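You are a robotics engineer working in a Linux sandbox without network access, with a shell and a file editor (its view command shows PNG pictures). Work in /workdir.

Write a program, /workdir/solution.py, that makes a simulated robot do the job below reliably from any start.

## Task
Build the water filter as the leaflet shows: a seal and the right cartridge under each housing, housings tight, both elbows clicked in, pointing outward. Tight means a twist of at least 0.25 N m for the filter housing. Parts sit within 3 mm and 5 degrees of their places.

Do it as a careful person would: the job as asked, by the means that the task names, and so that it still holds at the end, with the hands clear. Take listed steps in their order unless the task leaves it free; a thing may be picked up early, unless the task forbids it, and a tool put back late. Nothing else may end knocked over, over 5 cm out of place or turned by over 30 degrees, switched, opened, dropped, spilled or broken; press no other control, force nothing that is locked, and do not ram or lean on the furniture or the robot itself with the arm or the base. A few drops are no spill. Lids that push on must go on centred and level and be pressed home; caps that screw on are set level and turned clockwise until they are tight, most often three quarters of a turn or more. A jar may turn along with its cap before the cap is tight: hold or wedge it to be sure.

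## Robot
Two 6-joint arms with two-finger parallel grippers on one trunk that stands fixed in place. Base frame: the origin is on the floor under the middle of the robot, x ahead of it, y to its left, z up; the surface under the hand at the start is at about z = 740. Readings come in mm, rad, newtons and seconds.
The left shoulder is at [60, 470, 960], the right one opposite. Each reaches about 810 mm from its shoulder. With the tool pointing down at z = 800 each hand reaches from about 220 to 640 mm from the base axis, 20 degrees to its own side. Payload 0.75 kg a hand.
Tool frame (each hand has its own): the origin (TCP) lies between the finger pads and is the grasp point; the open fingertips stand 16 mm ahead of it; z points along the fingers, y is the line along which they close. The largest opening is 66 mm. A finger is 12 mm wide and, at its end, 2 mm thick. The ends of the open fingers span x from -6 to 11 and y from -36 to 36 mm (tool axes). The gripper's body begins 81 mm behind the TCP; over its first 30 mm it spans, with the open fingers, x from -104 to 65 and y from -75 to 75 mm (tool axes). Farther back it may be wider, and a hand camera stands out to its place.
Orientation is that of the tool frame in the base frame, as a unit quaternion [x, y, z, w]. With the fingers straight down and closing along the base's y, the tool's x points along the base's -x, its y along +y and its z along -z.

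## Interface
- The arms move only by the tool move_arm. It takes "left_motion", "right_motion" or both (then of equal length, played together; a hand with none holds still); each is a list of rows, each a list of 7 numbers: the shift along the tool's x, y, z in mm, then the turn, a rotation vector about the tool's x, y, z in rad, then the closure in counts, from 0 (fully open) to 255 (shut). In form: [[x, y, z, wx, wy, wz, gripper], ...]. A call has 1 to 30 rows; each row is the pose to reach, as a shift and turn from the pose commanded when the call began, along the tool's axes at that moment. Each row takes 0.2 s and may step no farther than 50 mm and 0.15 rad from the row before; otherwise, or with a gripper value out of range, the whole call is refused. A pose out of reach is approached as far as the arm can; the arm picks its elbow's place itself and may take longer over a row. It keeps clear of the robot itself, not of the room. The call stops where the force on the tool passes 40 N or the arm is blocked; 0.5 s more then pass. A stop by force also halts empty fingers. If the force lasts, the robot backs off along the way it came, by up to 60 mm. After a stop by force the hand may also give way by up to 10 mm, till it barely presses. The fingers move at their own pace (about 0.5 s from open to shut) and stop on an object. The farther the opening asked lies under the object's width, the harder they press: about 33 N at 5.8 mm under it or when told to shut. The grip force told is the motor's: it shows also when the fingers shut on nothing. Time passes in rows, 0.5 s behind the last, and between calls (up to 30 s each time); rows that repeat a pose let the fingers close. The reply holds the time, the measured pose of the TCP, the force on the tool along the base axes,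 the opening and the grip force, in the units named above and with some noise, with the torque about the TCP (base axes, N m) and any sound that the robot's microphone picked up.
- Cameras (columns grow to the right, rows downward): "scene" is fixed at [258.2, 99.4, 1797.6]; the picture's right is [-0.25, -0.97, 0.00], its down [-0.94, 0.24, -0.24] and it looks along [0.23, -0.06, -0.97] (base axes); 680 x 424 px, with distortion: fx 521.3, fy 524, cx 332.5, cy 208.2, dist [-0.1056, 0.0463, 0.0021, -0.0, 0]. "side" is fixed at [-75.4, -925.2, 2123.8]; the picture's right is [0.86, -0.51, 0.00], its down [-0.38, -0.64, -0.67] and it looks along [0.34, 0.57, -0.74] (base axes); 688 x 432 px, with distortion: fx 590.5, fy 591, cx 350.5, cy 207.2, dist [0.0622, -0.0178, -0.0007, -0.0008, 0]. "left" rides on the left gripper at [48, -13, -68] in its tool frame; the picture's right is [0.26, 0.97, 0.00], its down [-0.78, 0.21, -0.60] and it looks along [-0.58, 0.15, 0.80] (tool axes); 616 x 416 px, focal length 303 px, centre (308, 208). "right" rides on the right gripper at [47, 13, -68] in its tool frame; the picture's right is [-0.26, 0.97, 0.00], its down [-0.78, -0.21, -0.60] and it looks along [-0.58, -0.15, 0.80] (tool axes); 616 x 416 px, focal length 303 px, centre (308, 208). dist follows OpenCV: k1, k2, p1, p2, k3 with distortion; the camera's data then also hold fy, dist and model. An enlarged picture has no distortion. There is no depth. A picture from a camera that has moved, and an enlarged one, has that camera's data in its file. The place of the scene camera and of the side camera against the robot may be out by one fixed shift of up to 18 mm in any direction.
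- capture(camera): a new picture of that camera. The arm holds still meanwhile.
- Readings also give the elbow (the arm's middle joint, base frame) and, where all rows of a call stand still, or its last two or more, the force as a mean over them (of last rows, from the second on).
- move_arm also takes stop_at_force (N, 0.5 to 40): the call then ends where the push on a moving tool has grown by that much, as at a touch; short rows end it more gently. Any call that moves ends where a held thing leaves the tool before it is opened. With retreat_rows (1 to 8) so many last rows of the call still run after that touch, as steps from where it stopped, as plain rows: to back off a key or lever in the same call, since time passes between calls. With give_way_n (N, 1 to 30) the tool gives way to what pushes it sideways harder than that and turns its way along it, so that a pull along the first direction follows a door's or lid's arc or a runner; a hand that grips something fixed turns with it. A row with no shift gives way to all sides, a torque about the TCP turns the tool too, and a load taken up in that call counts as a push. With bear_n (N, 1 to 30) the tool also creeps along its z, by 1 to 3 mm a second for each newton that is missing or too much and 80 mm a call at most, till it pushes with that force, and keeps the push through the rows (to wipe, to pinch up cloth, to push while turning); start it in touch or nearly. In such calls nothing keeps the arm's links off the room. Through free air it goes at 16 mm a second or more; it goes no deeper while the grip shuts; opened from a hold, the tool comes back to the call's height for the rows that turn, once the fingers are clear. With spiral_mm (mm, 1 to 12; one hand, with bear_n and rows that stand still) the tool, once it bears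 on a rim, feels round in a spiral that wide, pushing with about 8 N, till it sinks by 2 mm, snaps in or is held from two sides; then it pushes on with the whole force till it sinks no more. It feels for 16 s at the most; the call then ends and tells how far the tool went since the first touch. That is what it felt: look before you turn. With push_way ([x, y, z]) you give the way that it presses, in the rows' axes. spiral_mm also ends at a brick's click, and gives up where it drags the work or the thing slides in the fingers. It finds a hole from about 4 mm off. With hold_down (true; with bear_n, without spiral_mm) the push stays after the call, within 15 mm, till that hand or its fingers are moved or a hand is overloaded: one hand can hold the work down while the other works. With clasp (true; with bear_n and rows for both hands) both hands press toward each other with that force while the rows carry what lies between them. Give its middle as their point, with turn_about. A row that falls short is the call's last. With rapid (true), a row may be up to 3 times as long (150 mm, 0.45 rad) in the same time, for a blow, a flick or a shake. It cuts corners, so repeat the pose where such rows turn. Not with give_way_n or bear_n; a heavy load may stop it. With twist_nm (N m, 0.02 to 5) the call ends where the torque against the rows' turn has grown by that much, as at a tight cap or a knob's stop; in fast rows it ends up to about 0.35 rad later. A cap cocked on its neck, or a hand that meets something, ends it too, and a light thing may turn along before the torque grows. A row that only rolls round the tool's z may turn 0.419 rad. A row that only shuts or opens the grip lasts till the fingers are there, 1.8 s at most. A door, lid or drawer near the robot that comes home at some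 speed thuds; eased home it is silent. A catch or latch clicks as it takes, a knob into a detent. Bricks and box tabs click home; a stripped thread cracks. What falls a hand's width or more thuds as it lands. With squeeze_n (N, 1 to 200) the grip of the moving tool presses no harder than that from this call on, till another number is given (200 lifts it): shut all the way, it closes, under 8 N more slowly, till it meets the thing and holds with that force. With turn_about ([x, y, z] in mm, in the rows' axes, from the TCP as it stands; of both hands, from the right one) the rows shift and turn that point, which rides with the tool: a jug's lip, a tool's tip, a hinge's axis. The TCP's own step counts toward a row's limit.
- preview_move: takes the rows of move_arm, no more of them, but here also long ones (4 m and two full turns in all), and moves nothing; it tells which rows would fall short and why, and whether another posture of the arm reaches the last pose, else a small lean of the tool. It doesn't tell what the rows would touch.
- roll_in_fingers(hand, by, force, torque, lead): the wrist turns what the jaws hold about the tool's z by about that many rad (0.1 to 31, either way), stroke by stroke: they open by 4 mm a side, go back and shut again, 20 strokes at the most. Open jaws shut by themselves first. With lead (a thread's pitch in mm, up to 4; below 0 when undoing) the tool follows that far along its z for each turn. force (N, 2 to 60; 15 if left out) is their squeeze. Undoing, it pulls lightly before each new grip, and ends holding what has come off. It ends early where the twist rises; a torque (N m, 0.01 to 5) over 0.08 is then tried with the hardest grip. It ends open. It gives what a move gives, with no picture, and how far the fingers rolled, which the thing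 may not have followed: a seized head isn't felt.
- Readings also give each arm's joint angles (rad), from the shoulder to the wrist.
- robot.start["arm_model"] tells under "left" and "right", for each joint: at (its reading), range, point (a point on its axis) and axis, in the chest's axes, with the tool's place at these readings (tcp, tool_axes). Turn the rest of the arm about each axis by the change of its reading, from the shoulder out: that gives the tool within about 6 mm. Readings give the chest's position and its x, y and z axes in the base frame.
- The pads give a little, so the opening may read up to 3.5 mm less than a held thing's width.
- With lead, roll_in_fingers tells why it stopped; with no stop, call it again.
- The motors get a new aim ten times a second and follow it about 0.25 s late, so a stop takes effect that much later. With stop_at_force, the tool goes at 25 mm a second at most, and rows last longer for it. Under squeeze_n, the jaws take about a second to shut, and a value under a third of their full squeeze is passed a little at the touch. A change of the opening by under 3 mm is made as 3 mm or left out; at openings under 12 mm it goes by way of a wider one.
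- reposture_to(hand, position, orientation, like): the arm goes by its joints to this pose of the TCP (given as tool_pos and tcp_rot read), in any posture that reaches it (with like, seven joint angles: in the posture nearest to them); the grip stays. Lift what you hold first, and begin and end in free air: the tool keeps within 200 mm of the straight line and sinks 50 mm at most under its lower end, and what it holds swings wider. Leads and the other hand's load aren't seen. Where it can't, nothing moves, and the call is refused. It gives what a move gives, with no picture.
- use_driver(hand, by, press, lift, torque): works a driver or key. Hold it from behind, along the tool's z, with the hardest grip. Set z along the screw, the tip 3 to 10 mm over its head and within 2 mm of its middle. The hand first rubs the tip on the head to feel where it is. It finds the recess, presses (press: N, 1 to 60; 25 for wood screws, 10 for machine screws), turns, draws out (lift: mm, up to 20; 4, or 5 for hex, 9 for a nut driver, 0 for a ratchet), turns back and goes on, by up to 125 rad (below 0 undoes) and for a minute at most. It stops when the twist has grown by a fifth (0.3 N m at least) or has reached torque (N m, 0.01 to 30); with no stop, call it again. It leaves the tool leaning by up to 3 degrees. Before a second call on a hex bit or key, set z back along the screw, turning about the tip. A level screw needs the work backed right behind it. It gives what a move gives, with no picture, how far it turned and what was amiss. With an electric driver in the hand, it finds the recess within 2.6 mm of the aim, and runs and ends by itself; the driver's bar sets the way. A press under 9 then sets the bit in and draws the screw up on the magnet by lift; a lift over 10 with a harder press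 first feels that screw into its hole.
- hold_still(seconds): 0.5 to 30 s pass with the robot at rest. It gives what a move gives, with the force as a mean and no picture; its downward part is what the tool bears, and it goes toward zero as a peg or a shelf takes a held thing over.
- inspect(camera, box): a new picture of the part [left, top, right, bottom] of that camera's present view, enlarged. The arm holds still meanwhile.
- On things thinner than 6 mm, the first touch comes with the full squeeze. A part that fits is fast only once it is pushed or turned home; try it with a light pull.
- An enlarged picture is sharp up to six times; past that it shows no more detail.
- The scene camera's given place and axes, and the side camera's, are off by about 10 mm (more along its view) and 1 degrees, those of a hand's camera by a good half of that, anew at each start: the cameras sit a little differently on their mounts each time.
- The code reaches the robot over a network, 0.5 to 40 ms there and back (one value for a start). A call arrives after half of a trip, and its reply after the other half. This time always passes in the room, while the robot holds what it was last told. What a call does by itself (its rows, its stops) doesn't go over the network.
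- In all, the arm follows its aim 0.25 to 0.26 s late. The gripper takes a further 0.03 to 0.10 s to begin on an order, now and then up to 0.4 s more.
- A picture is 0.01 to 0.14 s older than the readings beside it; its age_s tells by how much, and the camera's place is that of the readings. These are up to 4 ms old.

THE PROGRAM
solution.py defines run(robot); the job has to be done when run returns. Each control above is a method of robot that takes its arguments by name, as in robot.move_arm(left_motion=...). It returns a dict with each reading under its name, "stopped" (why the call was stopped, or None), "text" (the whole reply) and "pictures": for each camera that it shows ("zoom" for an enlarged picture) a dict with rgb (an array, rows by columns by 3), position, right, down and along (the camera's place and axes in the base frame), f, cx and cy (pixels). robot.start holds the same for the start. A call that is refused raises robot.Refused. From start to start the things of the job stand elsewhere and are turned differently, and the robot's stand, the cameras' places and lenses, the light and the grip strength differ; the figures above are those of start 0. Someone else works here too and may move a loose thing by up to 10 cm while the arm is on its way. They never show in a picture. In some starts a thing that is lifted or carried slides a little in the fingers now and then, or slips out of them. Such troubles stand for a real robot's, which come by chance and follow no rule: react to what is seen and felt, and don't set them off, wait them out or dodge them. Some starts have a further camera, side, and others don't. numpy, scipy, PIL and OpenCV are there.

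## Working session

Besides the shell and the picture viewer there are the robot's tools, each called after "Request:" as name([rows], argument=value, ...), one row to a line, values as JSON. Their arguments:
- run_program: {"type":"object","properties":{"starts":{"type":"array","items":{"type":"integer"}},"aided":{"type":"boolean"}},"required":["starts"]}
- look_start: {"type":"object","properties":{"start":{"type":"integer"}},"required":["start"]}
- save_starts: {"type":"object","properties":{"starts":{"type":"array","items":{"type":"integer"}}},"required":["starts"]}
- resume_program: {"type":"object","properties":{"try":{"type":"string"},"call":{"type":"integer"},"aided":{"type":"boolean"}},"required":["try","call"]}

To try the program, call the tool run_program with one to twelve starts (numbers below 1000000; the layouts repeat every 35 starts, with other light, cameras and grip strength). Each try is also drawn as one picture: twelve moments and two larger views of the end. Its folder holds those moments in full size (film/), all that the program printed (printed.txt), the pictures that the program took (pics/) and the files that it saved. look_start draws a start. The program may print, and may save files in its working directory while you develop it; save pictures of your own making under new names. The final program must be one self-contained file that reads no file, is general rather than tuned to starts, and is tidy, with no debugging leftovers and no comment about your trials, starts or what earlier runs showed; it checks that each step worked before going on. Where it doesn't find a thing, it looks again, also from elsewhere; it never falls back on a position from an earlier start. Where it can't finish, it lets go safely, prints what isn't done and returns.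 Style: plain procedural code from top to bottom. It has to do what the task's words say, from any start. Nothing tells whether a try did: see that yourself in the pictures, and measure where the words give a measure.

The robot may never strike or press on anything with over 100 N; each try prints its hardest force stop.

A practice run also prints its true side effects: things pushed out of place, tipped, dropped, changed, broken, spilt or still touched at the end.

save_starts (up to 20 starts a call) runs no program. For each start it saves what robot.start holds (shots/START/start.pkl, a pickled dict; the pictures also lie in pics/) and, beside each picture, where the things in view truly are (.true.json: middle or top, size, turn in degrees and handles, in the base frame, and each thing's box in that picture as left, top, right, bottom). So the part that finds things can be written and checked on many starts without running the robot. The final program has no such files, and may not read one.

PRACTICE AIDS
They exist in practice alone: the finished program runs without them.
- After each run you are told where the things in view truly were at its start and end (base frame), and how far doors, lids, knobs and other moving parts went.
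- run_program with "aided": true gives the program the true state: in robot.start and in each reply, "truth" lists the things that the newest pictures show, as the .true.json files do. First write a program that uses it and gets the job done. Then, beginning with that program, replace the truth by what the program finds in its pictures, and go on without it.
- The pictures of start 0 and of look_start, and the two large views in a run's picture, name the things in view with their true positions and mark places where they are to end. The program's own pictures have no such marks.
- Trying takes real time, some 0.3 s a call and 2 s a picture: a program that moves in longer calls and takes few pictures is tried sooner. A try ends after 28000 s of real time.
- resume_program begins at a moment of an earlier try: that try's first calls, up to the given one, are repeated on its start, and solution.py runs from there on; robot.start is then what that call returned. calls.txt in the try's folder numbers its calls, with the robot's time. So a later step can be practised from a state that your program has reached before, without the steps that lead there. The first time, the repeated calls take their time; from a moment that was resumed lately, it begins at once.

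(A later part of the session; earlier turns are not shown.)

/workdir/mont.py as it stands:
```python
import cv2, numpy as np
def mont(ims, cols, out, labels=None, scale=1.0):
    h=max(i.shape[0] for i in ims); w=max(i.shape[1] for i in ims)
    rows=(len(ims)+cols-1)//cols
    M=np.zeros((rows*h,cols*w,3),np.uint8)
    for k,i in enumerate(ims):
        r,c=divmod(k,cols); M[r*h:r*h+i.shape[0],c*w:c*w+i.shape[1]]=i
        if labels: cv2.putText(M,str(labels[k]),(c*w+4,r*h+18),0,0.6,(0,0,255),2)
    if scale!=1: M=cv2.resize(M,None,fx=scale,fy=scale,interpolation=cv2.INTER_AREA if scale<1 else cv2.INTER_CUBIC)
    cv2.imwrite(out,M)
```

Request:
run_program(starts=[0], aided=true)

```text
start 0: the program ran to its end; ended at 1 s after 12 calls; force stops 0; side effects: none; picture: runs/003_start0/film.png
truly, at the start (base frame, mm): seal ring middle [608.0, -218.0, 760.0], turned -101.0 degrees; sediment cartridge middle [345.0, 411.0, 791.0], turned 98.0 degrees; seal ring middle [590.0, -307.0, 760.0], turned -101.0 degrees; carbon cartridge middle [299.0, 122.0, 791.0], turned 134.0 degrees; seal ring middle [661.0, -274.0, 760.0], turned -101.0 degrees; softener cartridge middle [462.0, 309.0, 791.0], turned 166.0 degrees; filter housing middle [585.0, 73.0, 769.0], turned 110.0 degrees; filter housing middle [566.0, 261.0, 811.0], turned -72.0 degrees; filter housing middle [584.0, 397.0, 769.0], turned -106.0 degrees; red elbow middle [475.0, -287.0, 749.0], turned -68.0 degrees; blue elbow middle [454.0, -206.0, 750.0], turned 124.0 degrees; parts board middle [625.0, -300.0, 750.0], turned -101.0 degrees; leaflet middle [754.0, 63.0, 873.0], turned -88.0 degrees
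truly, at the end (base frame, mm): seal ring middle [608.0, -218.0, 760.0], turned -101.0 degrees; sediment cartridge middle [345.0, 411.0, 791.0], turned 98.0 degrees; seal ring middle [590.0, -307.0, 760.0], turned -101.0 degrees; carbon cartridge middle [299.0, 122.0, 791.0], turned 134.0 degrees; seal ring middle [661.0, -274.0, 760.0], turned -101.0 degrees; softener cartridge middle [462.0, 309.0, 791.0], turned 166.0 degrees; filter housing middle [585.0, 73.0, 769.0], turned 110.0 degrees; filter housing middle [566.0, 261.0, 811.0], turned -72.0 degrees; filter housing middle [584.0, 397.0, 769.0], turned -106.0 degrees; red elbow middle [475.0, -287.0, 749.0], turned -68.0 degrees; blue elbow middle [454.0, -206.0, 750.0], turned 124.0 degrees; parts board middle [625.0, -300.0, 750.0], turned -101.0 degrees; leaflet middle [754.0, 63.0, 873.0], turned -88.0 degrees
, 'centre': [625.0, -300.0, 750.0], 'size': [220.0, 130.0, 21.0], 'yaw': -101.0, 'tilt': 0, 'foot_top_z': [740.0, 761.0]}, {'name': 'leaflet', 'centre': [754.0, 63.0, 873.0], 'size': [420.0, 193.0, 265.0], 'yaw': -88.0, 'tilt': 0, 'foot_top_z': [740.0, 1005.0]}], 'pictures': {}}
{'stopped': None, 'text': 'left hand would fall short: row 2 (row 2: the arm is stretched; short by 674.0 mm and 0.0 rad; no clear posture reaches the last pose from here)', 'left hand would fall short': 'row 2 (row 2: the arm is stretched; short by 674.0 mm and 0.0 rad; no clear posture reaches the last pose from here)', 'truth': [{'name': 'seal ring', 'centre': [608.0, -218.0, 760.0], 'size': [57.0, 56.0, 4.0], 'yaw': -101.0, 'tilt': 0, 'foot_top_z': [758.0, 762.0]}, {'name': 'sediment cartridge', 'centre': [345.0, 411.0, 791.0], 'size': [42.0, 40.0, 102.0], 'yaw': 98.0, 'tilt': 0, 'foot_top_z': [740.0, 842.0]}, {'name':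 'seal ring', 'centre': [590.0, -307.0, 760.0], 'size': [57.0, 56.0, 4.0], 'yaw': -101.0, 'tilt': 0, 'foot_top_z': [758.0, 762.0]}, {'name': 'carbon cartridge', 'centre': [299.0, 122.0, 791.0], 'size': [42.0, 40.0, 102.0], 'yaw': 134.0, 'tilt': 0, 'foot_top_z': [740.0, 842.0]}, {'name': 'seal ring', 'centre': [661.0, -274.0, 760.0], 'size': [57.0, 56.0, 4.0], 'yaw': -101.0, 'tilt': 0, 'foot_top_z': [758.0, 762.0]}, {'name': 'softener cartridge', 'centre': [462.0, 309.0, 791.0], 'size': [42.0, 40.0, 102.0], 'yaw': 166.0, 'tilt': 0, 'foot_top_z': [740.0, 842.0]}, {'name': 'filter housing', 'centre': [585.0, 73.0, 769.0], 'size': [58.0, 58.0, 142.0], 'yaw': 110.0, 'tilt': 90, 'foot_top_z': [740.0, 798.0]}, {'name': 'filter housing', 'centre': [566.0, 261.0, 811.0], 'size': [58.0, 58.0, 142.0], 'yaw': -72.0, 'tilt': 0, 'foot_top_z': [740.0, 882.0]}, {'name': 'filter housing', 'centre': [584.0, 397.0, 769.0], 'size': [58.0, 58.0, 142.0], 'yaw': -106.0, 'tilt': 90, 'foot_top_z': [740.0, 798.0]}, {'name': 'red elbow', 'centre': [475.0, -287.0, 749.0], 'size': [34.0, 18.0, 44.0], 'yaw': -68.0, 'tilt': 90, 'foot_top_z': [739.0, 758.0]}, {'name': 'blue elbow', 'centre': [454.0, -206.0, 750.0], 'size': [34.0, 18.0, 44.0], 'yaw': 124.0, 'tilt': 90, 'foot_top_z': [738.0, 762.0]}, {'name': 'parts board', 'centre': [625.0, -300.0, 750.0], 'size': [220.0, 130.0, 21.0], 'yaw': -101.0, 'tilt': 0, 'foot_top_z': [740.0, 761.0]}, {'name': 'leaflet', 'centre': [754.0, 63.0, 873.0], 'size': [420.0, 193.0, 265.0], 'yaw': -88.0, 'tilt': 0, 'foot_top_z': [740.0, 1005.0]}], 'pictures': {}}
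```

```bash
cd /workdir; ls runs/003_start0 runs/003_start0/pics runs/003_start0/film; cut -c1-2500 runs/003_start0/printed.txt | sed "s/'truth': \[.*\]//" | grep -v "^\[{'name"; cat runs/003_start0/calls.txt
```

```text
runs/003_start0:
calls.txt
film
film.png
pics
printed.txt
solution.py

runs/003_start0/film:
00_0s.png
01_0s.png
02_0s.png
03_0s.png
04_0s.png
05_0s.png
06_1s.png
07_1s.png
08_1s.png
09_1s.png
10_1s.png
11_1s.png

runs/003_start0/pics:
000_left.json
000_left.png
000_right.json
000_right.png
000_scene.json
000_scene.png
000_side.json
000_side.png
001_zoom.json
001_zoom.png
002_zoom.json
002_zoom.png
003_zoom.json
003_zoom.png
004_zoom.json
004_zoom.png
005_zoom.json
005_zoom.png
006_zoom.json
006_zoom.png
007_zoom.json
007_zoom.png
008_zoom.json
008_zoom.png
009_zoom.json
009_zoom.png
010_zoom.json
010_zoom.png
['Refused', 'start']
{'stopped': None, 'text': '7.53 times; it has an f, cx and cy of its own', '7.53 times; it has an f, cx and cy of its own': '', ), 'f': 3923.2, 'cx': 585.7, 'cy': 404.7, 'age_s': 0.073, 'rgb': (423, 680, 3)}}}
{'stopped': None, 'text': "time_s: 1.2\nleft_tool_pos: [335.4, 106.7, 1003.9]\nleft_tcp_rot: [0.002, 1.0, 0.013, -0.011]\nleft_wrist_force: [-3.8, 4.0, -4.9]\nleft_wrist_torque: [-0.06, -0.07, -0.01]\nleft_gripper_width: 66.0\nleft_grasp_force: 0.0\nleft_joint angles: [0.922, 0.367, 0.0, 1.255, 0.002, 1.555, 0.916]\nleft_elbow: [159.0, 340.2, 1218.7]\nright_tool_pos: [448.7, -328.1, 1030.0]\nright_tcp_rot: [-0.002, 1.0, -0.002, -0.01]\nright_wrist_force: [-0.7, -1.3, -0.8]\nright_wrist_torque: [0.1, -0.03, -0.02]\nright_gripper_width: 66.0\nright_grasp_force: 0.1\nright_joint angles: [0.349, 0.201, 0.0, 1.412, 0.003, 1.55, 0.346]\nright_elbow: [171.0, -430.2, 1242.1]\nleft joints allow a turn about the tool's z of: [3.84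, -2.094]\nchest position: [0.0, -0.1, 959.8]\nchest axes: [[1.0, 0.0, 0.0], [0.0, 1.0, 0.0], [0.0, 0.0, 1.0]]", 'time_s': 1.2, 'left_tool_pos': [335.4, 106.7, 1003.9], 'left_tcp_rot': [0.002, 1.0, 0.013, -0.011], 'left_wrist_force': [-3.8, 4.0, -4.9], 'left_wrist_torque': [-0.06, -0.07, -0.01], 'left_gripper_width': 66.0, 'left_grasp_force': 0.0, 'left_joint angles': [0.922, 0.367, 0.0, 1.255, 0.002, 1.555, 0.916], 'left_elbow': [159.0, 340.2, 1218.7], 'right_tool_pos': [448.7, -328.1, 1030.0], 'right_tcp_rot': [-0.002, 1.0, -0.002, -0.01], 'right_wrist_force': [-0.7, -1.3, -0.8], 'right_wrist_torque': [0.1, -0.03, -0.02], 'right_gripper_width': 66.0, 'right_grasp_force': 0.1, 'right_joint angles': [0.349, 0.201, 0.0, 1.412, 0.003, 1.55, 0.346], 'right_elbow': [171.0, -430.2, 1242.1], "left joints allow a turn about the tool's z of": [3.84, -2.094], 'chest position': [0.0, -0.1, 959.8], 'chest axes': [[1.0, 0.0, 0.0], [0.0, 1.0, 0.0], [0.0, 0.0, 1.0]], , 'size': [42.0
{'stopped': None, 'text': 'left hand would fall short: row 2 (row 2: the arm is stretched; short by 674.0 mm and 0.0 rad; no clear posture reaches the last pose from here)', 'left hand would fall short': 'row 2 (row 2: the arm is stretched; short by 674.0 mm and 0.0 rad; no clear posture reaches the last pose from here)', , 'pictures': {}}
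1 0.1 s inspect
2 0.1 s inspect
3 0.2 s inspect
4 0.2 s inspect
5 0.2 s inspect
6 0.3 s inspect
7 0.3 s inspect
8 0.3 s inspect
9 0.4 s inspect
10 0.4 s inspect
11 1.2 s move_arm
12 1.2 s preview_move
```

View /workdir/runs/003_start0/film.png

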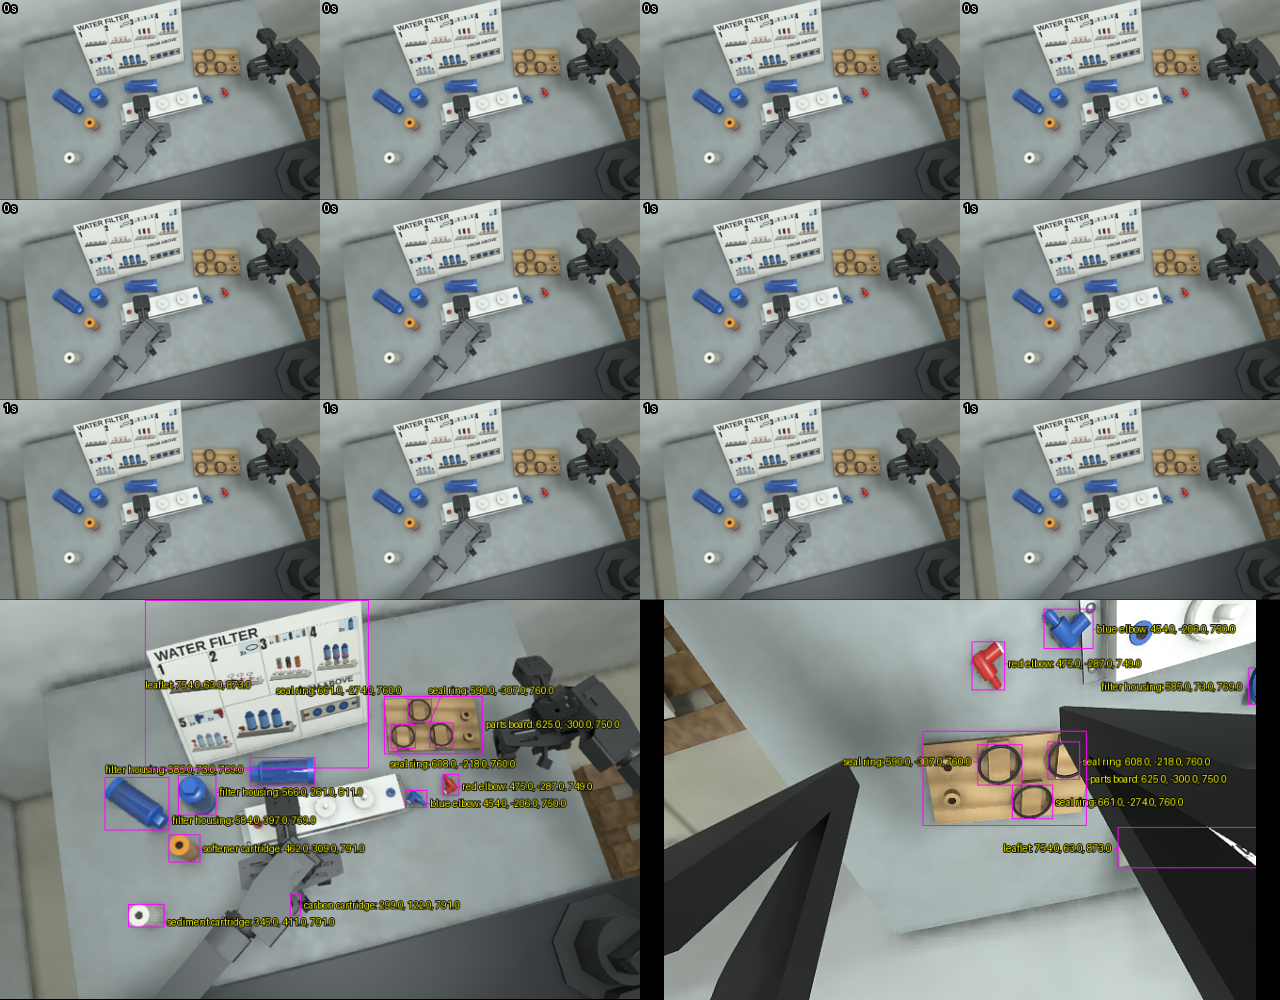

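```bash
cd /workdir; python3 -c "
from mont import *
d='runs/003_start0/pics/'
mont([cv2.imread(d+f'{i:03d}_zoom.png') for i in (2,3,4,5)],2,'v/a.png')
mont([cv2.imread(d+f'{i:03d}_zoom.png') for i in (6,7,8,9,10)],2,'v/b.png')
"; cat runs/003_start0/pics/010_zoom.json
```

```text
{"position": [258.2, 99.4, 1797.6], "right": [-0.2471, -0.969, 0.0], "down": [-0.9404, 0.2398, -0.241], "along": [0.2335, -0.0596, -0.9705], "f": 3923.2, "cx": 585.7, "cy": 404.7, "age_s": 0.073}
```

View /workdir/v/a.png

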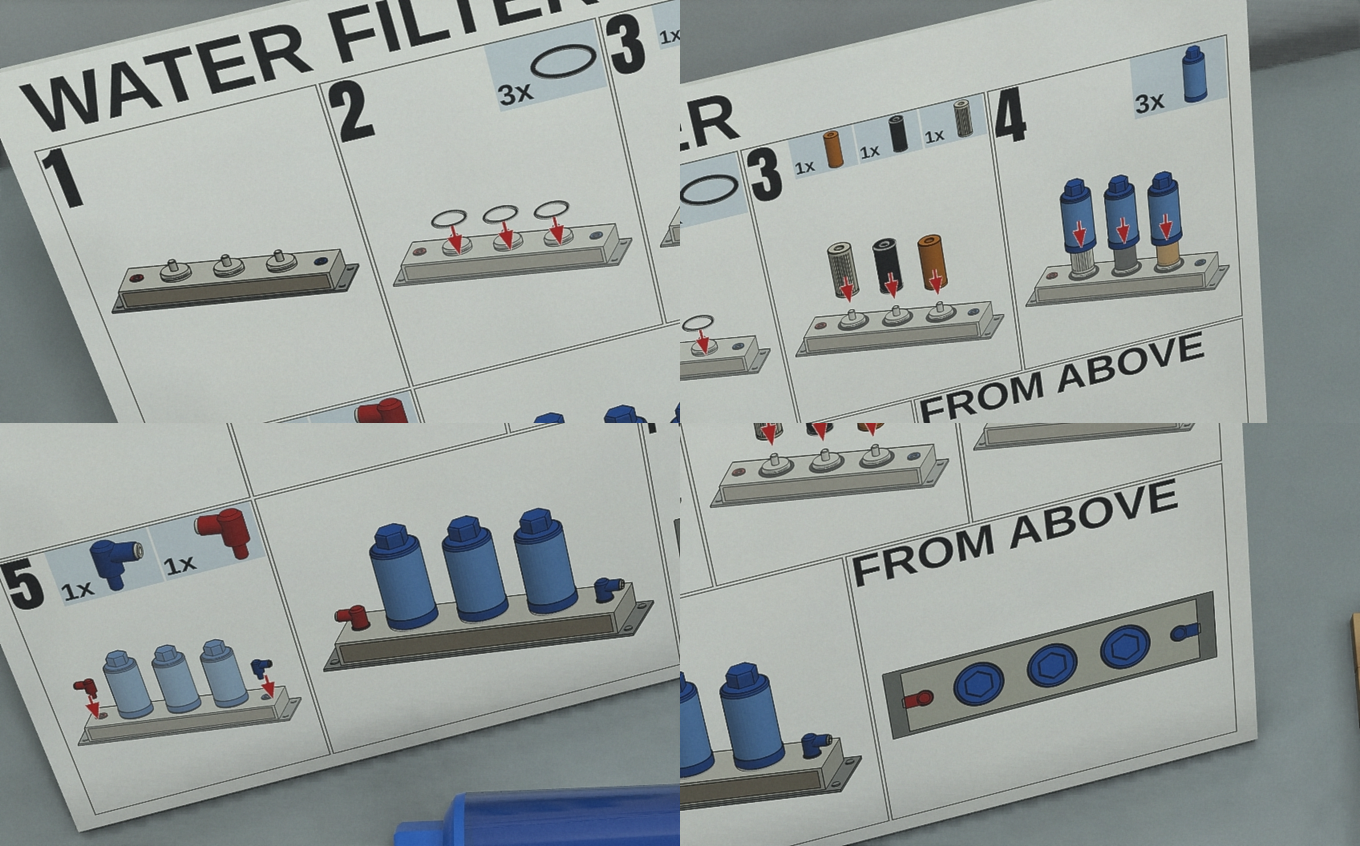

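View /workdir/v/b.png

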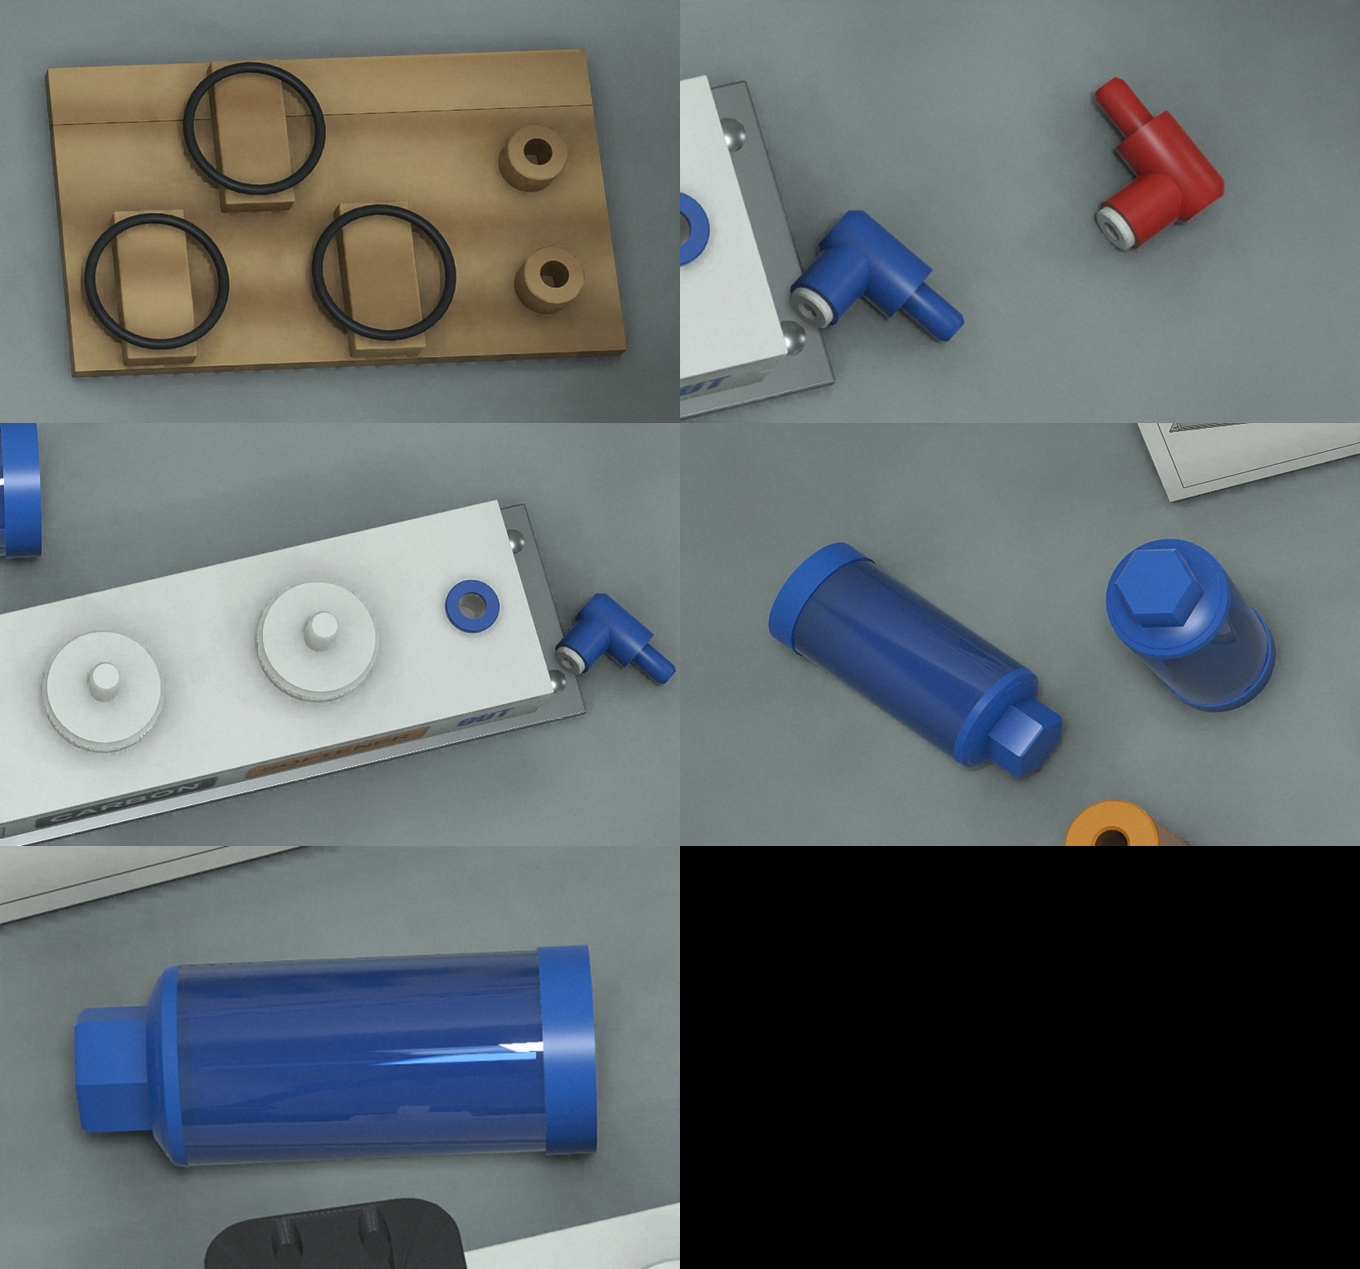

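```bash
cd /workdir; cat > kin.py <<'E'
import numpy as np, cv2, pickle
from scipy.spatial.transform import Rotation as Rot
def rv(v): return cv2.Rodrigues(np.asarray(v,float))[0]
def lg(R): return Rot.from_matrix(R).as_rotvec()
def unit(v): v=np.asarray(v,float); return v/np.linalg.norm(v)
def pose(p,R):
    T=np.eye(4); T[:3,:3]=R; T[:3,3]=p; return T
IDX=[0,1,3,4,5,6]
def model(start,h):
    m=start['arm_model'][h]; c=np.array(start['chest position'])
    U,_,V=np.linalg.svd(np.array(m['tool_axes']).T)
    return dict(at=np.array(m['at'])[IDX],pt=np.array(m['point'])[IDX]+c,ax=np.array([unit(m['axis'][i]) for i in IDX]),T=pose(np.array(m['tcp'])+c,U@V),rng=np.array(m['range'])[IDX])
def fk(m,q,jac=False):
    T=np.eye(4); A=[];P=[]
    for i in range(6):
        A.append(T[:3,:3]@m['ax'][i]); P.append(T[:3,:3]@m['pt'][i]+T[:3,3])
        R=rv(m['ax'][i]*(q[i]-m['at'][i])); T=T@pose(m['pt'][i]-R@m['pt'][i],R)
    T=T@m['T']
    if not jac: return T
    A=np.array(A);P=np.array(P)
    return T,np.vstack([np.cross(A,T[:3,3]-P).T,A.T])
def ik(m,T,q):
    q=np.array(q,float)
    for _ in range(60):
        C,J=fk(m,q,True)
        e=np.r_[T[:3,3]-C[:3,3],200*lg(T[:3,:3]@C[:3,:3].T)]
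        if np.abs(e).max()<1e-3: break
        J[3:]*=200
        d=np.linalg.solve(J.T@J+np.eye(6)*4,J.T@e)
        q+=d*min(1,0.3/np.abs(d).max())
    return q,np.abs(e).max()
def rpose(r,h): return pose(r[h+'_tool_pos'],Rot.from_quat(r[h+'_tcp_rot']).as_matrix())
def rq(r,h): return np.array(r[h+'_joint angles'])[IDX]
def row(T0,T,g):
    D=np.linalg.inv(T0)@T
    return [float(x) for x in np.r_[D[:3,3],lg(D[:3,:3])]]+[g]
DOWN=np.diag([-1.,1,-1])
E
cat > solution.py <<'E'
import sys,os; sys.path.insert(0,'/workdir')
from kin import *
def run(robot):
    print(os.getcwd())
    log=[]
    for h in ('left','right'):
        m=model(robot.start,h)
        qc=m['at'].copy(); Tc=fk(m,qc)
        def go(q,n=2,hold=0):
            nonlocal qc,Tc
            n=max(n,int(np.abs(q-qc).max()/0.06)+1)
            rows=[row(Tc,fk(m,qc+(q-qc)*(k+1)/n),0) for k in range(n)]
            rows+=[rows[-1]]*hold
            r=robot.move_arm(**{h+'_motion':rows})
            qc=q.copy();Tc=fk(m,q)
            log.append((h,qc.copy(),{k:v for k,v in r.items() if k not in('truth','pictures')}))
            print(h,r['stopped'],r['time_s'],np.round(qc-m['at'],3),np.round(1000*(rq(r,h)-qc)).astype(int),r[h+'_wrist_force'],np.round(fk(m,rq(r,h))[:3,3]-r[h+'_tool_pos'],1))
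            return r
        q0=qc.copy(); q0[2]-=0.15; 
        go(q0)
        for a in [0.1,0.1,0.095,0.09,0.085,0.08,0.07,0.06,0.05,0.04,0,-0.1,-0.1,-0.095,-0.09,-0.085,-0.08,-0.07,-0.06,-0.05,-0.04,0]:
            go(q0+a*np.array([1,-1,1,1,1,1]))
        for i in range(3):
            r=robot.hold_still(seconds=1.0)
            print('hold',np.round(1000*(rq(r,h)-qc)).astype(int),r[h+'_wrist_force'])
    pickle.dump(log,open('log.pkl','wb'))
E
```

```text
(no output)
```

Request:
run_program(starts=[0])

```text
start 0: the program ran to its end; ended at 53 s after 52 calls; force stops 0; side effects: none; picture: runs/004_start0/film.png
truly, at the start (base frame, mm): seal ring middle [608.0, -218.0, 760.0], turned -101.0 degrees; sediment cartridge middle [345.0, 411.0, 791.0], turned 98.0 degrees; seal ring middle [590.0, -307.0, 760.0], turned -101.0 degrees; carbon cartridge middle [299.0, 122.0, 791.0], turned 134.0 degrees; seal ring middle [661.0, -274.0, 760.0], turned -101.0 degrees; softener cartridge middle [462.0, 309.0, 791.0], turned 166.0 degrees; filter housing middle [585.0, 73.0, 769.0], turned 110.0 degrees; filter housing middle [566.0, 261.0, 811.0], turned -72.0 degrees; filter housing middle [584.0, 397.0, 769.0], turned -106.0 degrees; red elbow middle [475.0, -287.0, 749.0], turned -68.0 degrees; blue elbow middle [454.0, -206.0, 750.0], turned 124.0 degrees; parts board middle [625.0, -300.0, 750.0], turned -101.0 degrees; leaflet middle [754.0, 63.0, 873.0], turned -88.0 degrees
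truly, at the end (base frame, mm): seal ring middle [608.0, -218.0, 760.0], turned -101.0 degrees; sediment cartridge middle [345.0, 411.0, 791.0], turned 98.0 degrees; seal ring middle [590.0, -307.0, 760.0], turned -101.0 degrees; carbon cartridge middle [299.0, 122.0, 791.0], turned 134.0 degrees; seal ring middle [661.0, -274.0, 760.0], turned -101.0 degrees; softener cartridge middle [462.0, 309.0, 791.0], turned 166.0 degrees; filter housing middle [585.0, 73.0, 769.0], turned 110.0 degrees; filter housing middle [566.0, 261.0, 811.0], turned -72.0 degrees; filter housing middle [584.0, 397.0, 769.0], turned -106.0 degrees; red elbow middle [475.0, -287.0, 749.0], turned -68.0 degrees; blue elbow middle [454.0, -206.0, 750.0], turned 124.0 degrees; parts board middle [625.0, -300.0, 750.0], turned -101.0 degrees; leaflet middle [754.0, 63.0, 873.0], turned -88.0 degrees
.1   0.1 ] [-2 13 -8 -9 -6 -9] [9.3, 3.9, 2.5] [0.2 0.2 0.3]
right None 29.5 [ 0.1  -0.1  -0.05  0.1   0.1   0.1 ] [-2 13 -6 -8 -4 -9] [9.1, 3.7, 4.0] [-0.1 -0.2  0.2]
right None 30.5 [ 0.095 -0.095 -0.055  0.095  0.095  0.095] [ 3  7  1 -3 -1 -4] [4.9, 2.8, 1.7] [-0.3 -0.3 -0.1]
right None 31.4 [ 0.09 -0.09 -0.06  0.09  0.09  0.09] [ 4  2  6  1 -1  1] [2.2, 2.2, 0.8] [-0.1 -0.2 -0.1]
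right None 32.4 [ 0.085 -0.085 -0.065  0.085  0.085  0.085] [ 4 -3  9 -3 -3  3] [-0.7, 0.3, -1.5] [ 0.4 -0.2  0. ]
right None 33.3 [ 0.08 -0.08 -0.07  0.08  0.08  0.08] [ 6 -8 12  0  2  4] [-6.6, -1.8, -2.9] [-0.2 -0.2  0. ]
right None 34.2 [ 0.07 -0.07 -0.08  0.07  0.07  0.07] [  5 -10  15   3  -4   7] [-9.6, -3.4, -5.2] [-0.   0.1 -0.1]
right None 35.4 [ 0.06 -0.06 -0.09  0.06  0.06  0.06] [ 6 -7  8  1 -1  7] [-9.3, -2.8, -5.0] [ 0.3  0.1 -0.3]
right None 36.3 [ 0.05 -0.05 -0.1   0.05  0.05  0.05] [ 6 -7  7  2  0  5] [-9.4, -3.6, -4.1] [ 0.5 -0.1  0.1]
right None 37.2 [ 0.04 -0.04 -0.11  0.04  0.04  0.04] [  5 -10  12   3  -3   1] [-7.8, -1.9, -4.0] [-0.1 -0.2  0.4]
right None 38.2 [ 0.    0.   -0.15  0.    0.    0.  ] [ 5 -5  3  1  7  8] [-6.9, -1.4, -3.5] [-0.1 -0.2  0.3]
right None 39.1 [-0.1   0.1  -0.25 -0.1  -0.1  -0.1 ] [-1 -5 11  9  4  6] [-11.7, -3.0, -4.7] [-0.2 -0.1 -0.3]
right None 40.0 [-0.1   0.1  -0.25 -0.1  -0.1  -0.1 ] [-1 -5  9  9  0  5] [-10.9, -2.4, -4.4] [ 0.1 -0.1  0.3]
right None 41.0 [-0.095  0.095 -0.245 -0.095 -0.095 -0.095] [-3  0  2  0 -3  0] [0.9, -1.0, 1.4] [-0.3 -0.2  0.5]
right None 41.9 [-0.09  0.09 -0.24 -0.09 -0.09 -0.09] [-6  5 -3 -1  0 -4] [2.7, -0.1, 0.1] [ 0.  -0.4  0.6]
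right None 42.9 [-0.085  0.085 -0.235 -0.085 -0.085 -0.085] [-7 10 -4 -3 -6 -3] [11.4, 2.1, 4.4] [0.2 0.1 0.5]
right None 43.8 [-0.08  0.08 -0.23 -0.08 -0.08 -0.08] [-5 15 -6 -2  4 -3] [8.6, 1.9, 1.8] [-0.3  0.  -0.1]
right None 44.7 [-0.07  0.07 -0.22 -0.07 -0.07 -0.07] [-8 16 -5  0  0 -6] [12.3, 2.5, 3.2] [-0.1  0.1 -0.3]
right None 45.7 [-0.06  0.06 -0.21 -0.06 -0.06 -0.06] [-6 16 -5 -1 -2 -2] [12.5, 3.1, 4.2] [-0.3  0.1 -0.2]
right None 46.6 [-0.05  0.05 -0.2  -0.05 -0.05 -0.05] [-6 12 -2 -1 -4 -5] [13.0, 3.9, 3.6] [-0.5  0.2 -0.3]
right None 47.5 [-0.04  0.04 -0.19 -0.04 -0.04 -0.04] [-5 18 -9 -2  0 -3] [11.8, 2.3, 4.8] [-0.1  0.7 -0.5]
right None 48.5 [ 0.    0.   -0.15  0.    0.    0.  ] [-7 13 -4 -2 -5 -6] [11.7, 3.1, 3.4] [ 0.  -0.3  0.1]
hold [-7 11  0 -2 -4 -6] [8.6, 2.1, 1.2]
hold [-5 11  0 -2 -4 -6] [7.5, 1.8, 1.6]
hold [-5 11  0 -2 -4 -6] [6.9, 1.7, 1.5]
```

```bash
cd /workdir; head -30 runs/004_start0/printed.txt; ls runs/004_start0; ls
```

```text
/workdir/runs/004_start0
left None 1.2 [ 0.    0.   -0.15  0.    0.    0.  ] [ 1  0 20  1 -1  0] [-3.6, 3.3, -5.3] [-0.3 -0.2 -0.4]
left None 2.1 [ 0.1  -0.1  -0.05  0.1   0.1   0.1 ] [  0  19 -20  -7   6  -9] [6.6, -10.6, 4.0] [-0.3  0.1 -0.7]
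left None 3.1 [ 0.1  -0.1  -0.05  0.1   0.1   0.1 ] [  0  17 -19  -7   8  -7] [6.9, -10.7, 3.1] [-0.1 -0.2  0.6]
left None 4.0 [ 0.095 -0.095 -0.055  0.095  0.095  0.095] [  5  12 -12   0   6  -2] [4.8, -8.0, 3.0] [-0.4 -0.1  0.4]
left None 4.9 [ 0.09 -0.09 -0.06  0.09  0.09  0.09] [ 5  7 -7  0  9  3] [2.1, -2.8, 1.2] [-0.1 -0.2  0.1]
left None 5.9 [ 0.085 -0.085 -0.065  0.085  0.085  0.085] [ 5  2 -2 -2  0  3] [1.0, -2.0, 0.9] [-0.1  0.   0.3]
left None 6.8 [ 0.08 -0.08 -0.07  0.08  0.08  0.08] [ 6 -3  3 -1  1  2] [-2.0, 2.7, -1.3] [-0.4 -0.6  0.2]
left None 7.8 [ 0.07 -0.07 -0.08  0.07  0.07  0.07] [ 6 -7 10 -1  1  9] [-5.9, 10.6, -4.0] [-0.2 -0.2 -0.9]
left None 8.7 [ 0.06 -0.06 -0.09  0.06  0.06  0.06] [ 3 -9  9  2  1  7] [-7.1, 9.6, -4.4] [0.4 0.1 0.3]
left None 9.6 [ 0.05 -0.05 -0.1   0.05  0.05  0.05] [  5 -10  12   3   0   6] [-6.9, 8.6, -4.6] [-0.3 -0.4 -0.1]
left None 10.7 [ 0.04 -0.04 -0.11  0.04  0.04  0.04] [ 6 -6  6 -1  7  6] [-6.3, 8.2, -3.7] [ 0.2  0.1 -0.1]
left None 11.6 [ 0.    0.   -0.15  0.    0.    0.  ] [  1 -11  15   2   1   2] [-7.7, 9.9, -4.6] [0.2 0.2 0.4]
left None 12.5 [-0.1   0.1  -0.25 -0.1  -0.1  -0.1 ] [ -1 -11  19   6   2   8] [-8.4, 9.3, -3.9] [ 0.1 -0.2  0.1]
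left None 13.5 [-0.1   0.1  -0.25 -0.1  -0.1  -0.1 ] [ -1 -10  15   5   2   6] [-9.6, 8.8, -4.2] [-0.2 -0.2  0.4]
left None 14.4 [-0.095  0.095 -0.245 -0.095 -0.095 -0.095] [-6 -5 10  0 -5  1] [-0.4, 0.4, -0.2] [-0.  -0.1  0.3]
left None 15.3 [-0.09  0.09 -0.24 -0.09 -0.09 -0.09] [-5  2  5  0 -5 -4] [1.9, -0.3, 0.4] [-0.3 -0.3 -0.8]
left None 16.3 [-0.085  0.085 -0.235 -0.085 -0.085 -0.085] [-5  5  0  0  1 -5] [0.1, 0.2, -1.1] [-0.5  0.1  0.1]
left None 17.2 [-0.08  0.08 -0.23 -0.08 -0.08 -0.08] [-3 10 -5 -3  4 -5] [0.0, 0.1, -1.4] [-0.5 -0.4  0.2]
left None 18.1 [-0.07  0.07 -0.22 -0.07 -0.07 -0.07] [-5 19 -2 -3 -6 -5] [11.1, -10.5, 4.5] [-0.1  0.2 -0.9]
left None 19.1 [-0.06  0.06 -0.21 -0.06 -0.06 -0.06] [-2 15  0 -4 -9 -3] [11.0, -11.5, 4.2] [-0.3 -0.4 -0.7]
left None 20.0 [-0.05  0.05 -0.2  -0.05 -0.05 -0.05] [-5 16 -5  2 -3 -7] [10.8, -11.0, 3.4] [-0.2 -0.3 -0.5]
left None 20.9 [-0.04  0.04 -0.19 -0.04 -0.04 -0.04] [ -5  17 -10  -1   1  -3] [10.0, -11.2, 3.7] [ 0.3 -0.1 -0. ]
left None 21.9 [ 0.    0.   -0.15  0.    0.    0.  ] [ 1 19 -9 -8 -1 -5] [9.2, -10.5, 3.0] [-0.  -0.5 -1.1]
hold [ 1 15 -8 -6  1 -3] [7.7, -9.9, 2.1]
hold [ 1 15 -6 -6  1 -3] [6.7, -9.7, 2.7]
hold [ 1 15 -6 -6  3 -3] [7.8, -8.3, 2.3]
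right None 27.6 [ 0.    0.   -0.15  0.    0.    0.  ] [ 0  1 12  0  0  1] [-5.9, -2.1, -4.4] [ 0.1 -0.1 -0.4]
right None 28.5 [ 0.1  -0.1  -0.05  0.1   0.1   0.1 ] [-2 13 -8 -9 -6 -9] [9.3, 3.9, 2.5] [0.2 0.2 0.3]
right None 29.5 [ 0.1  -0.1  -0.05  0.1   0.1   0.1 ] [-2 13 -6 -8 -4 -9] [9.1, 3.7, 4.0] [-0.1 -0.2  0.2]
calls.txt
film
film.png
log.pkl
pics
printed.txt
solution.py
__pycache__
kin.py
mont.py
pics
runs
shots
solution.py
start0
tab.py
v
```

```bash
cd /workdir; cat > t1.py <<'E'
from kin import *
np.set_printoptions(precision=2,suppress=True,linewidth=200)
for s in range(0,40):
    d=pickle.load(open(f'shots/{s}/start.pkl','rb'))
    P=d['pictures']
    o=f"{s} "
    for c in ('scene','side'):
        if c in P: o+=f"{c} {np.round(P[c]['position']).astype(int)} f{P[c]['f']:.0f} "
    for h in ('left','right'):
        T=rpose(d,h); p=P[h]
        if h=='left': o+=f"{T[:3,:3].T@(p['position']-T[:3,3])} {T[:3,:3].T@p['along']} f{p['f']:.0f} {'dist' in p} "
        o+=f"{np.round(T[:3,3]).astype(int)}"
    print(o, d['chest position'] if s<3 else '', {p['rgb'].shape for p in P.values()} if s<3 else '')
E
python3 t1.py
```

```text
0 scene [ 258   99 1798] f521 side [ -75 -925 2124] f590 [ 47.8  -12.73 -68.  ] [-0.58  0.15  0.8 ] f303 False [337 106 998][ 449 -328 1030] [0.0, -0.1, 959.8] {(432, 688, 3), (416, 616, 3), (424, 680, 3)}
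1 scene [ 207  151 1864] f492 side [-394  748 2215] f590 [ 47.24 -12.19 -68.14] [-0.58  0.15  0.8 ] f303 False [ 341   90 1001][ 387 -216 1017] [-0.1, -0.0, 960.0] {(432, 688, 3), (416, 616, 3), (424, 680, 3)}
2 scene [ 182  222 1886] f521 side [ 202 -530 1627] f426 [ 48.16 -13.05 -68.13] [-0.58  0.15  0.8 ] f303 False [348 687 967][ 262 -124 1086] [0.1, -0.1, 959.9] {(432, 688, 3), (416, 616, 3), (424, 680, 3)}
3 scene [  43   34 2234] f521 side [ 214 -662 1578] f372 [ 47.9  -12.74 -68.02] [-0.58  0.15  0.8 ] f303 False [ 374  651 1029][ 392 -337 1011]  
4 scene [ 178  103 1884] f521 side [-238 -939 2220] f590 [ 47.47 -13.22 -67.82] [-0.58  0.15  0.8 ] f303 False [ 349   51 1009][ 360 -294 1085]  
5 scene [  81   65 2177] f521 side [ 223  556 1647] f446 [ 48.31 -12.32 -68.19] [-0.58  0.15  0.8 ] f303 False [ 339   99 1012][ 294 -197 1104]  
6 scene [ 153  245 1884] f449 side [   4 -586 2014] f528 [ 46.77 -12.13 -68.06] [-0.58  0.15  0.8 ] f303 False [ 370  659 1043][ 355 -220 1043]  
7 scene [  21 -278 2236] f521 side [  12  642 1657] f464 [ 48.29 -12.2  -68.64] [-0.58  0.15  0.8 ] f303 False [386 625 967][ 339 -308 1030]  
8 scene [ 258  407 1882] f465 side [-534 -835 2058] f590 [ 47.37 -13.17 -68.  ] [-0.58  0.15  0.8 ] f303 False [ 370  657 1029][ 345 -236 1087]  
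9 scene [ 254  115 1838] f508 side [ 142  794 1452] f451 [ 47.   -11.62 -68.39] [-0.58  0.15  0.8 ] f303 False [ 330  128 1008][ 310 -172 1099]  
10 scene [ 722 -246 1913] f407 side [ 156  650 1740] f503 [ 46.78 -12.87 -68.12] [-0.58  0.15  0.8 ] f303 False [ 371  658 1044][ 341 -243 1080]  
11 scene [  -3   37 2243] f521 side [ 316  918 1513] f584 [ 47.98 -12.27 -68.3 ] [-0.58  0.15  0.8 ] f303 False [369 658 966][ 385 -290 1004]  
12 scene [ 648    1 1885] f521 side [  89  803 1399] f579 [ 48.34 -12.72 -68.39] [-0.58  0.15  0.8 ] f303 False [ 273   96 1058][ 350 -228 1012]  
13 scene [ 213   77 1878] f510 side [ 178 -815 1412] f465 [ 47.08 -12.61 -68.19] [-0.58  0.15  0.8 ] f303 False [ 287   36 1040][ 338 -246 1097]  
14 scene [ 622 -117 2228] f509 side [ 111  686 1396] f513 [ 47.37 -13.25 -68.09] [-0.58  0.15  0.8 ] f303 False [350  46 997][ 344 -238 1046]  
15 scene [ 207  216 1897] f521 side [-237 -714 1679] f590 [ 47.83 -11.74 -68.06] [-0.58  0.15  0.8 ] f303 False [ 337  705 1043][ 387 -155  977]  
16 scene [ 561  238 1954] f447 side [ 195  736 1683] f396 [ 47.   -11.84 -68.15] [-0.58  0.15  0.8 ] f303 False [ 369  660 1042][ 350 -229 1014]  
17 scene [ 517  304 1968] f374 side [ 152  761 1658] f400 [ 47.18 -12.27 -68.42] [-0.58  0.15  0.8 ] f303 False [362 668 964][ 412 -312 1039]  
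18 scene [ 230  165 1838] f498 side [ 269  763 1530] f431 [ 47.14 -12.75 -68.28] [-0.58  0.15  0.8 ] f303 False [ 333  118 1023][ 332 -254 1088]  
19 scene [ 219  128 1876] f521 side [  51 -592 2023] f590 [ 47.84 -12.75 -68.17] [-0.58  0.15  0.8 ] f303 False [ 324  142 1043][ 301 -186 1096]  
20 scene [ 602  -72 1881] f372 side [ 168  478 1693] f467 [ 47.18 -12.01 -68.3 ] [-0.58  0.15  0.8 ] f303 False [ 348   62 1015][ 353 -293 1098]  
21 scene [ 671  -52 1901] f366 side [-165 -869 2287] f590 [ 47.99 -13.11 -68.21] [-0.58  0.15  0.8 ] f303 False [349  45 975][ 380 -254 1042]  
22 scene [ 404  318 1934] f402 side [ 201 -573 1670] f412 [ 48.38 -12.73 -68.41] [-0.58  0.15  0.8 ] f303 False [375 646 966][ 320 -270 1100]  
23 scene [ 187   51 2055] f521 side [ 162  629 1834] f539 [ 47.2  -13.21 -68.07] [-0.58  0.15  0.8 ] f303 False [350 685 968][ 296 -744  999]  
24 scene [ 581   72 1872] f509 side [ 163  747 1458] f487 [ 47.66 -13.36 -68.08] [-0.57  0.15  0.8 ] f303 False [ 330  127 1028][ 364 -205 1034]  
25 scene [  42   22 2249] f521 side [  33  558 1698] f445 [ 46.78 -12.16 -68.2 ] [-0.58  0.15  0.8 ] f303 False [399 595 966][ 398 -412 1086]  
26 scene [ 264   18 1833] f521 side [   75 -1119  1542] f590 [ 46.98 -13.17 -68.55] [-0.58  0.15  0.8 ] f303 False [352  14 974][ 402 -305  998]  
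27 scene [ 286  -43 1928] f421 side [ 100  738 2010] f590 [ 47.8  -13.16 -68.08] [-0.58  0.15  0.8 ] f303 False [344  82 976][ 445 -347 1007]  
28 scene [ 201   67 1919] f521 side [  83  679 1674] f449 [ 46.96 -12.28 -68.32] [-0.58  0.15  0.8 ] f303 False [ 351  685 1010][ 315 -160 1039]  
29 scene [ 238  286 1926] f510 side [ -903 -1267  2036] f590 [ 47.26 -12.15 -68.27] [-0.58  0.15  0.8 ] f303 False [426 760 988][ 363 -207 1025]  
30 scene [ 365  144 1902] f521 side [ -32 -636 1909] f590 [ 47.49 -11.9  -68.13] [-0.58  0.15  0.8 ] f303 False [ 319  154 1046][ 327 -134 1034]  
31 scene [ 150  223 1867] f510 side [ 111  758 1492] f511 [ 48.31 -13.35 -68.28] [-0.58  0.15  0.8 ] f303 False [ 344   81 1026][ 346 -235 1076]  
32 scene [ 276  326 1908] f405 side [  69 -480 1731] f491 [ 48.01 -12.63 -68.13] [-0.58  0.15  0.8 ] f303 False [ 380  640 1032][ 458 -308 1001]  
33 scene [ 211  -64 1856] f521 side [-248 -902 2232] f590 [ 48.05 -12.92 -68.  ] [-0.58  0.15  0.8 ] f303 False [ 347   65 1009][ 357 -279 1014]  
34 scene [ 666   21 1970] f521 side [ 137  665 1716] f403 [ 47.8  -12.47 -68.  ] [-0.58  0.15  0.8 ] f303 False [370 656 993][ 353 -222 1055]  
35 scene [ 244   32 1794] f521 side [ 724 -513 1557] f436 [ 47.11 -12.51 -68.02] [-0.58  0.15  0.8 ] f303 False [ 337  106 1020][ 307 -175 1104]  
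36 scene [ 201   95 1946] f521 side [ 251 -616 1708] f386 [ 46.81 -13.22 -68.39] [-0.58  0.15  0.8 ] f303 False [362 667 966][ 401 -266 1010]  
37 scene [ 624  -26 1911] f511 side [ -328 -1171  1771] f590 [ 47.53 -11.74 -67.97] [-0.58  0.15  0.8 ] f303 False [348 687 968][ 344 -238 1072]  
38 scene [ 155  184 1899] f462 side [ 257 -498 1742] f350 [ 47.07 -12.43 -67.95] [-0.58  0.15  0.8 ] f303 False [ 375  651 1034][ 340 -244 1088]  
39 scene [ 462  158 1926] f362 side [  42 -597 1601] f475 [ 48.05 -12.38 -68.02] [-0.58  0.15  0.8 ] f303 False [ 349   54 1021][ 447 -347 1036]  
```

```bash
cd /workdir; cat >> kin.py <<'E'
class Arm:
    def __init__(s,robot,h):
        s.r=robot;s.h=h;s.m=model(robot.start,h);s.qc=s.m['at'].copy();s.g=0;s.last=robot.start
    def go(s,q,hold=0,speed=1.0,**kw):
        q=np.array(q); m=s.m
        n=1
        while True:
            Ts=[fk(m,s.qc+(q-s.qc)*k/n) for k in range(n+1)]
            if all(np.linalg.norm(a[:3,3]-b[:3,3])<45*speed and np.linalg.norm(lg(a[:3,:3].T@b[:3,:3]))<0.135*speed for a,b in zip(Ts,Ts[1:])): break
            n+=1
        i=0
        while i<n:
            j=min(n,i+18)
            rows=[row(Ts[i],T,s.g) for T in Ts[i+1:j+1]]
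            if j==n: rows+=[rows[-1]]*hold
            s.last=s.r.move_arm(**{s.h+'_motion':rows},**kw)
            if s.last['stopped']: print('STOP',s.last['stopped'])
            i=j
        s.qc=q.copy()
        return s.last
def toolR(tilt,az,roll=0):
    # fingers tilted from straight down toward azimuth az; roll 0: camera on the lower/back side
    return rv([0,0,az])@rv([0,-tilt,0])@DOWN@rv([0,0,roll])
E
cat > solution.py <<'E'
import sys,os; sys.path.insert(0,'/workdir')
from kin import *
def proj(p,X):
    d=np.array(X,float)-p['position']; x,y,z=d@p['right'],d@p['down'],d@p['along']
    return np.array([p['cx']+p['f']*x/z,p['cy']+p['f']*y/z])
def run(robot):
    rng=np.random.default_rng(int(robot.start['left_tool_pos'][0]*10))
    A={h:Arm(robot,h) for h in('left','right')}
    park={}
    for h,sg in(('left',1),('right',-1)):
        a=A[h]; q,_=ik(a.m,pose([330,sg*640,1050],toolR(0,sg*0.3)),a.qc); park[h]=q; a.go(q)
    log=[]
    def keep(r,tag):
        log.append((tag,r))
    keep(robot.capture(camera='scene'),'scene')
    for c in('scene','side'):
        p=robot.start['pictures'][c]
        for X in ([480,120,780],[490,-100,780]):
            u=proj(p,X); w=130*p['f']/np.linalg.norm(X-p['position'])
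            keep(robot.inspect(camera=c,box=[int(u[0]-w),int(u[1]-w*.62),int(u[0]+w),int(u[1]+w*.62)]),c+'z')
    for h,sg in(('left',1),('right',-1)):
        a=A[h]; n=0
        p=robot.start['pictures'][h]; T0=rpose(robot.start,h)
        cp=T0[:3,:3].T@(p['position']-T0[:3,3]); al=T0[:3,:3].T@p['along']; dn=T0[:3,:3].T@p['down']
        while n<22:
            X=np.array([rng.uniform(200,520),sg*rng.uniform(-80,330),rng.uniform(930,1080)])
            R=toolR(rng.uniform(0,1.1),-sg*rng.uniform(0,1.5),rng.uniform(-2.5,2.5))
            v=unit([485,0,775]-(X+R@cp))
            if v@R@unit(al-0.25*dn)<np.cos(0.25): continue
            if (X+R@[-104,0,-90])[0]>600: continue
            q,e=ik(a.m,pose(X,R),park[h]+[sg*0+0.7 if h=='left' else 1.0,0,0,0,0,0])
            if e>0.1 or (q<a.m['rng'][:,0]+.1).any() or (q>a.m['rng'][:,1]-.1).any() or abs(q[4])<0.35 or q[2]<0.35: continue
            if min(fk(a.m,a.qc+(q-a.qc)*t)[2,3] for t in np.linspace(0,1,10))<925 or max(fk(a.m,a.qc+(q-a.qc)*t)[0,3] for t in np.linspace(0,1,10))>540: continue
            if np.sign(q[4])!=np.sign(a.qc[4]): continue
            q0=a.qc.copy()
            r=a.go(q,hold=2); n+=1
            print(h,np.round(q,2),np.round(1000*(rq(r,h)-q)).astype(int))
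            c=robot.capture(camera=h); log.append((h,c,r,q,q0))
        a.go(park[h])
    pickle.dump((robot.start,log),open('log.pkl','wb'))
E
```

```text
(no output)
```

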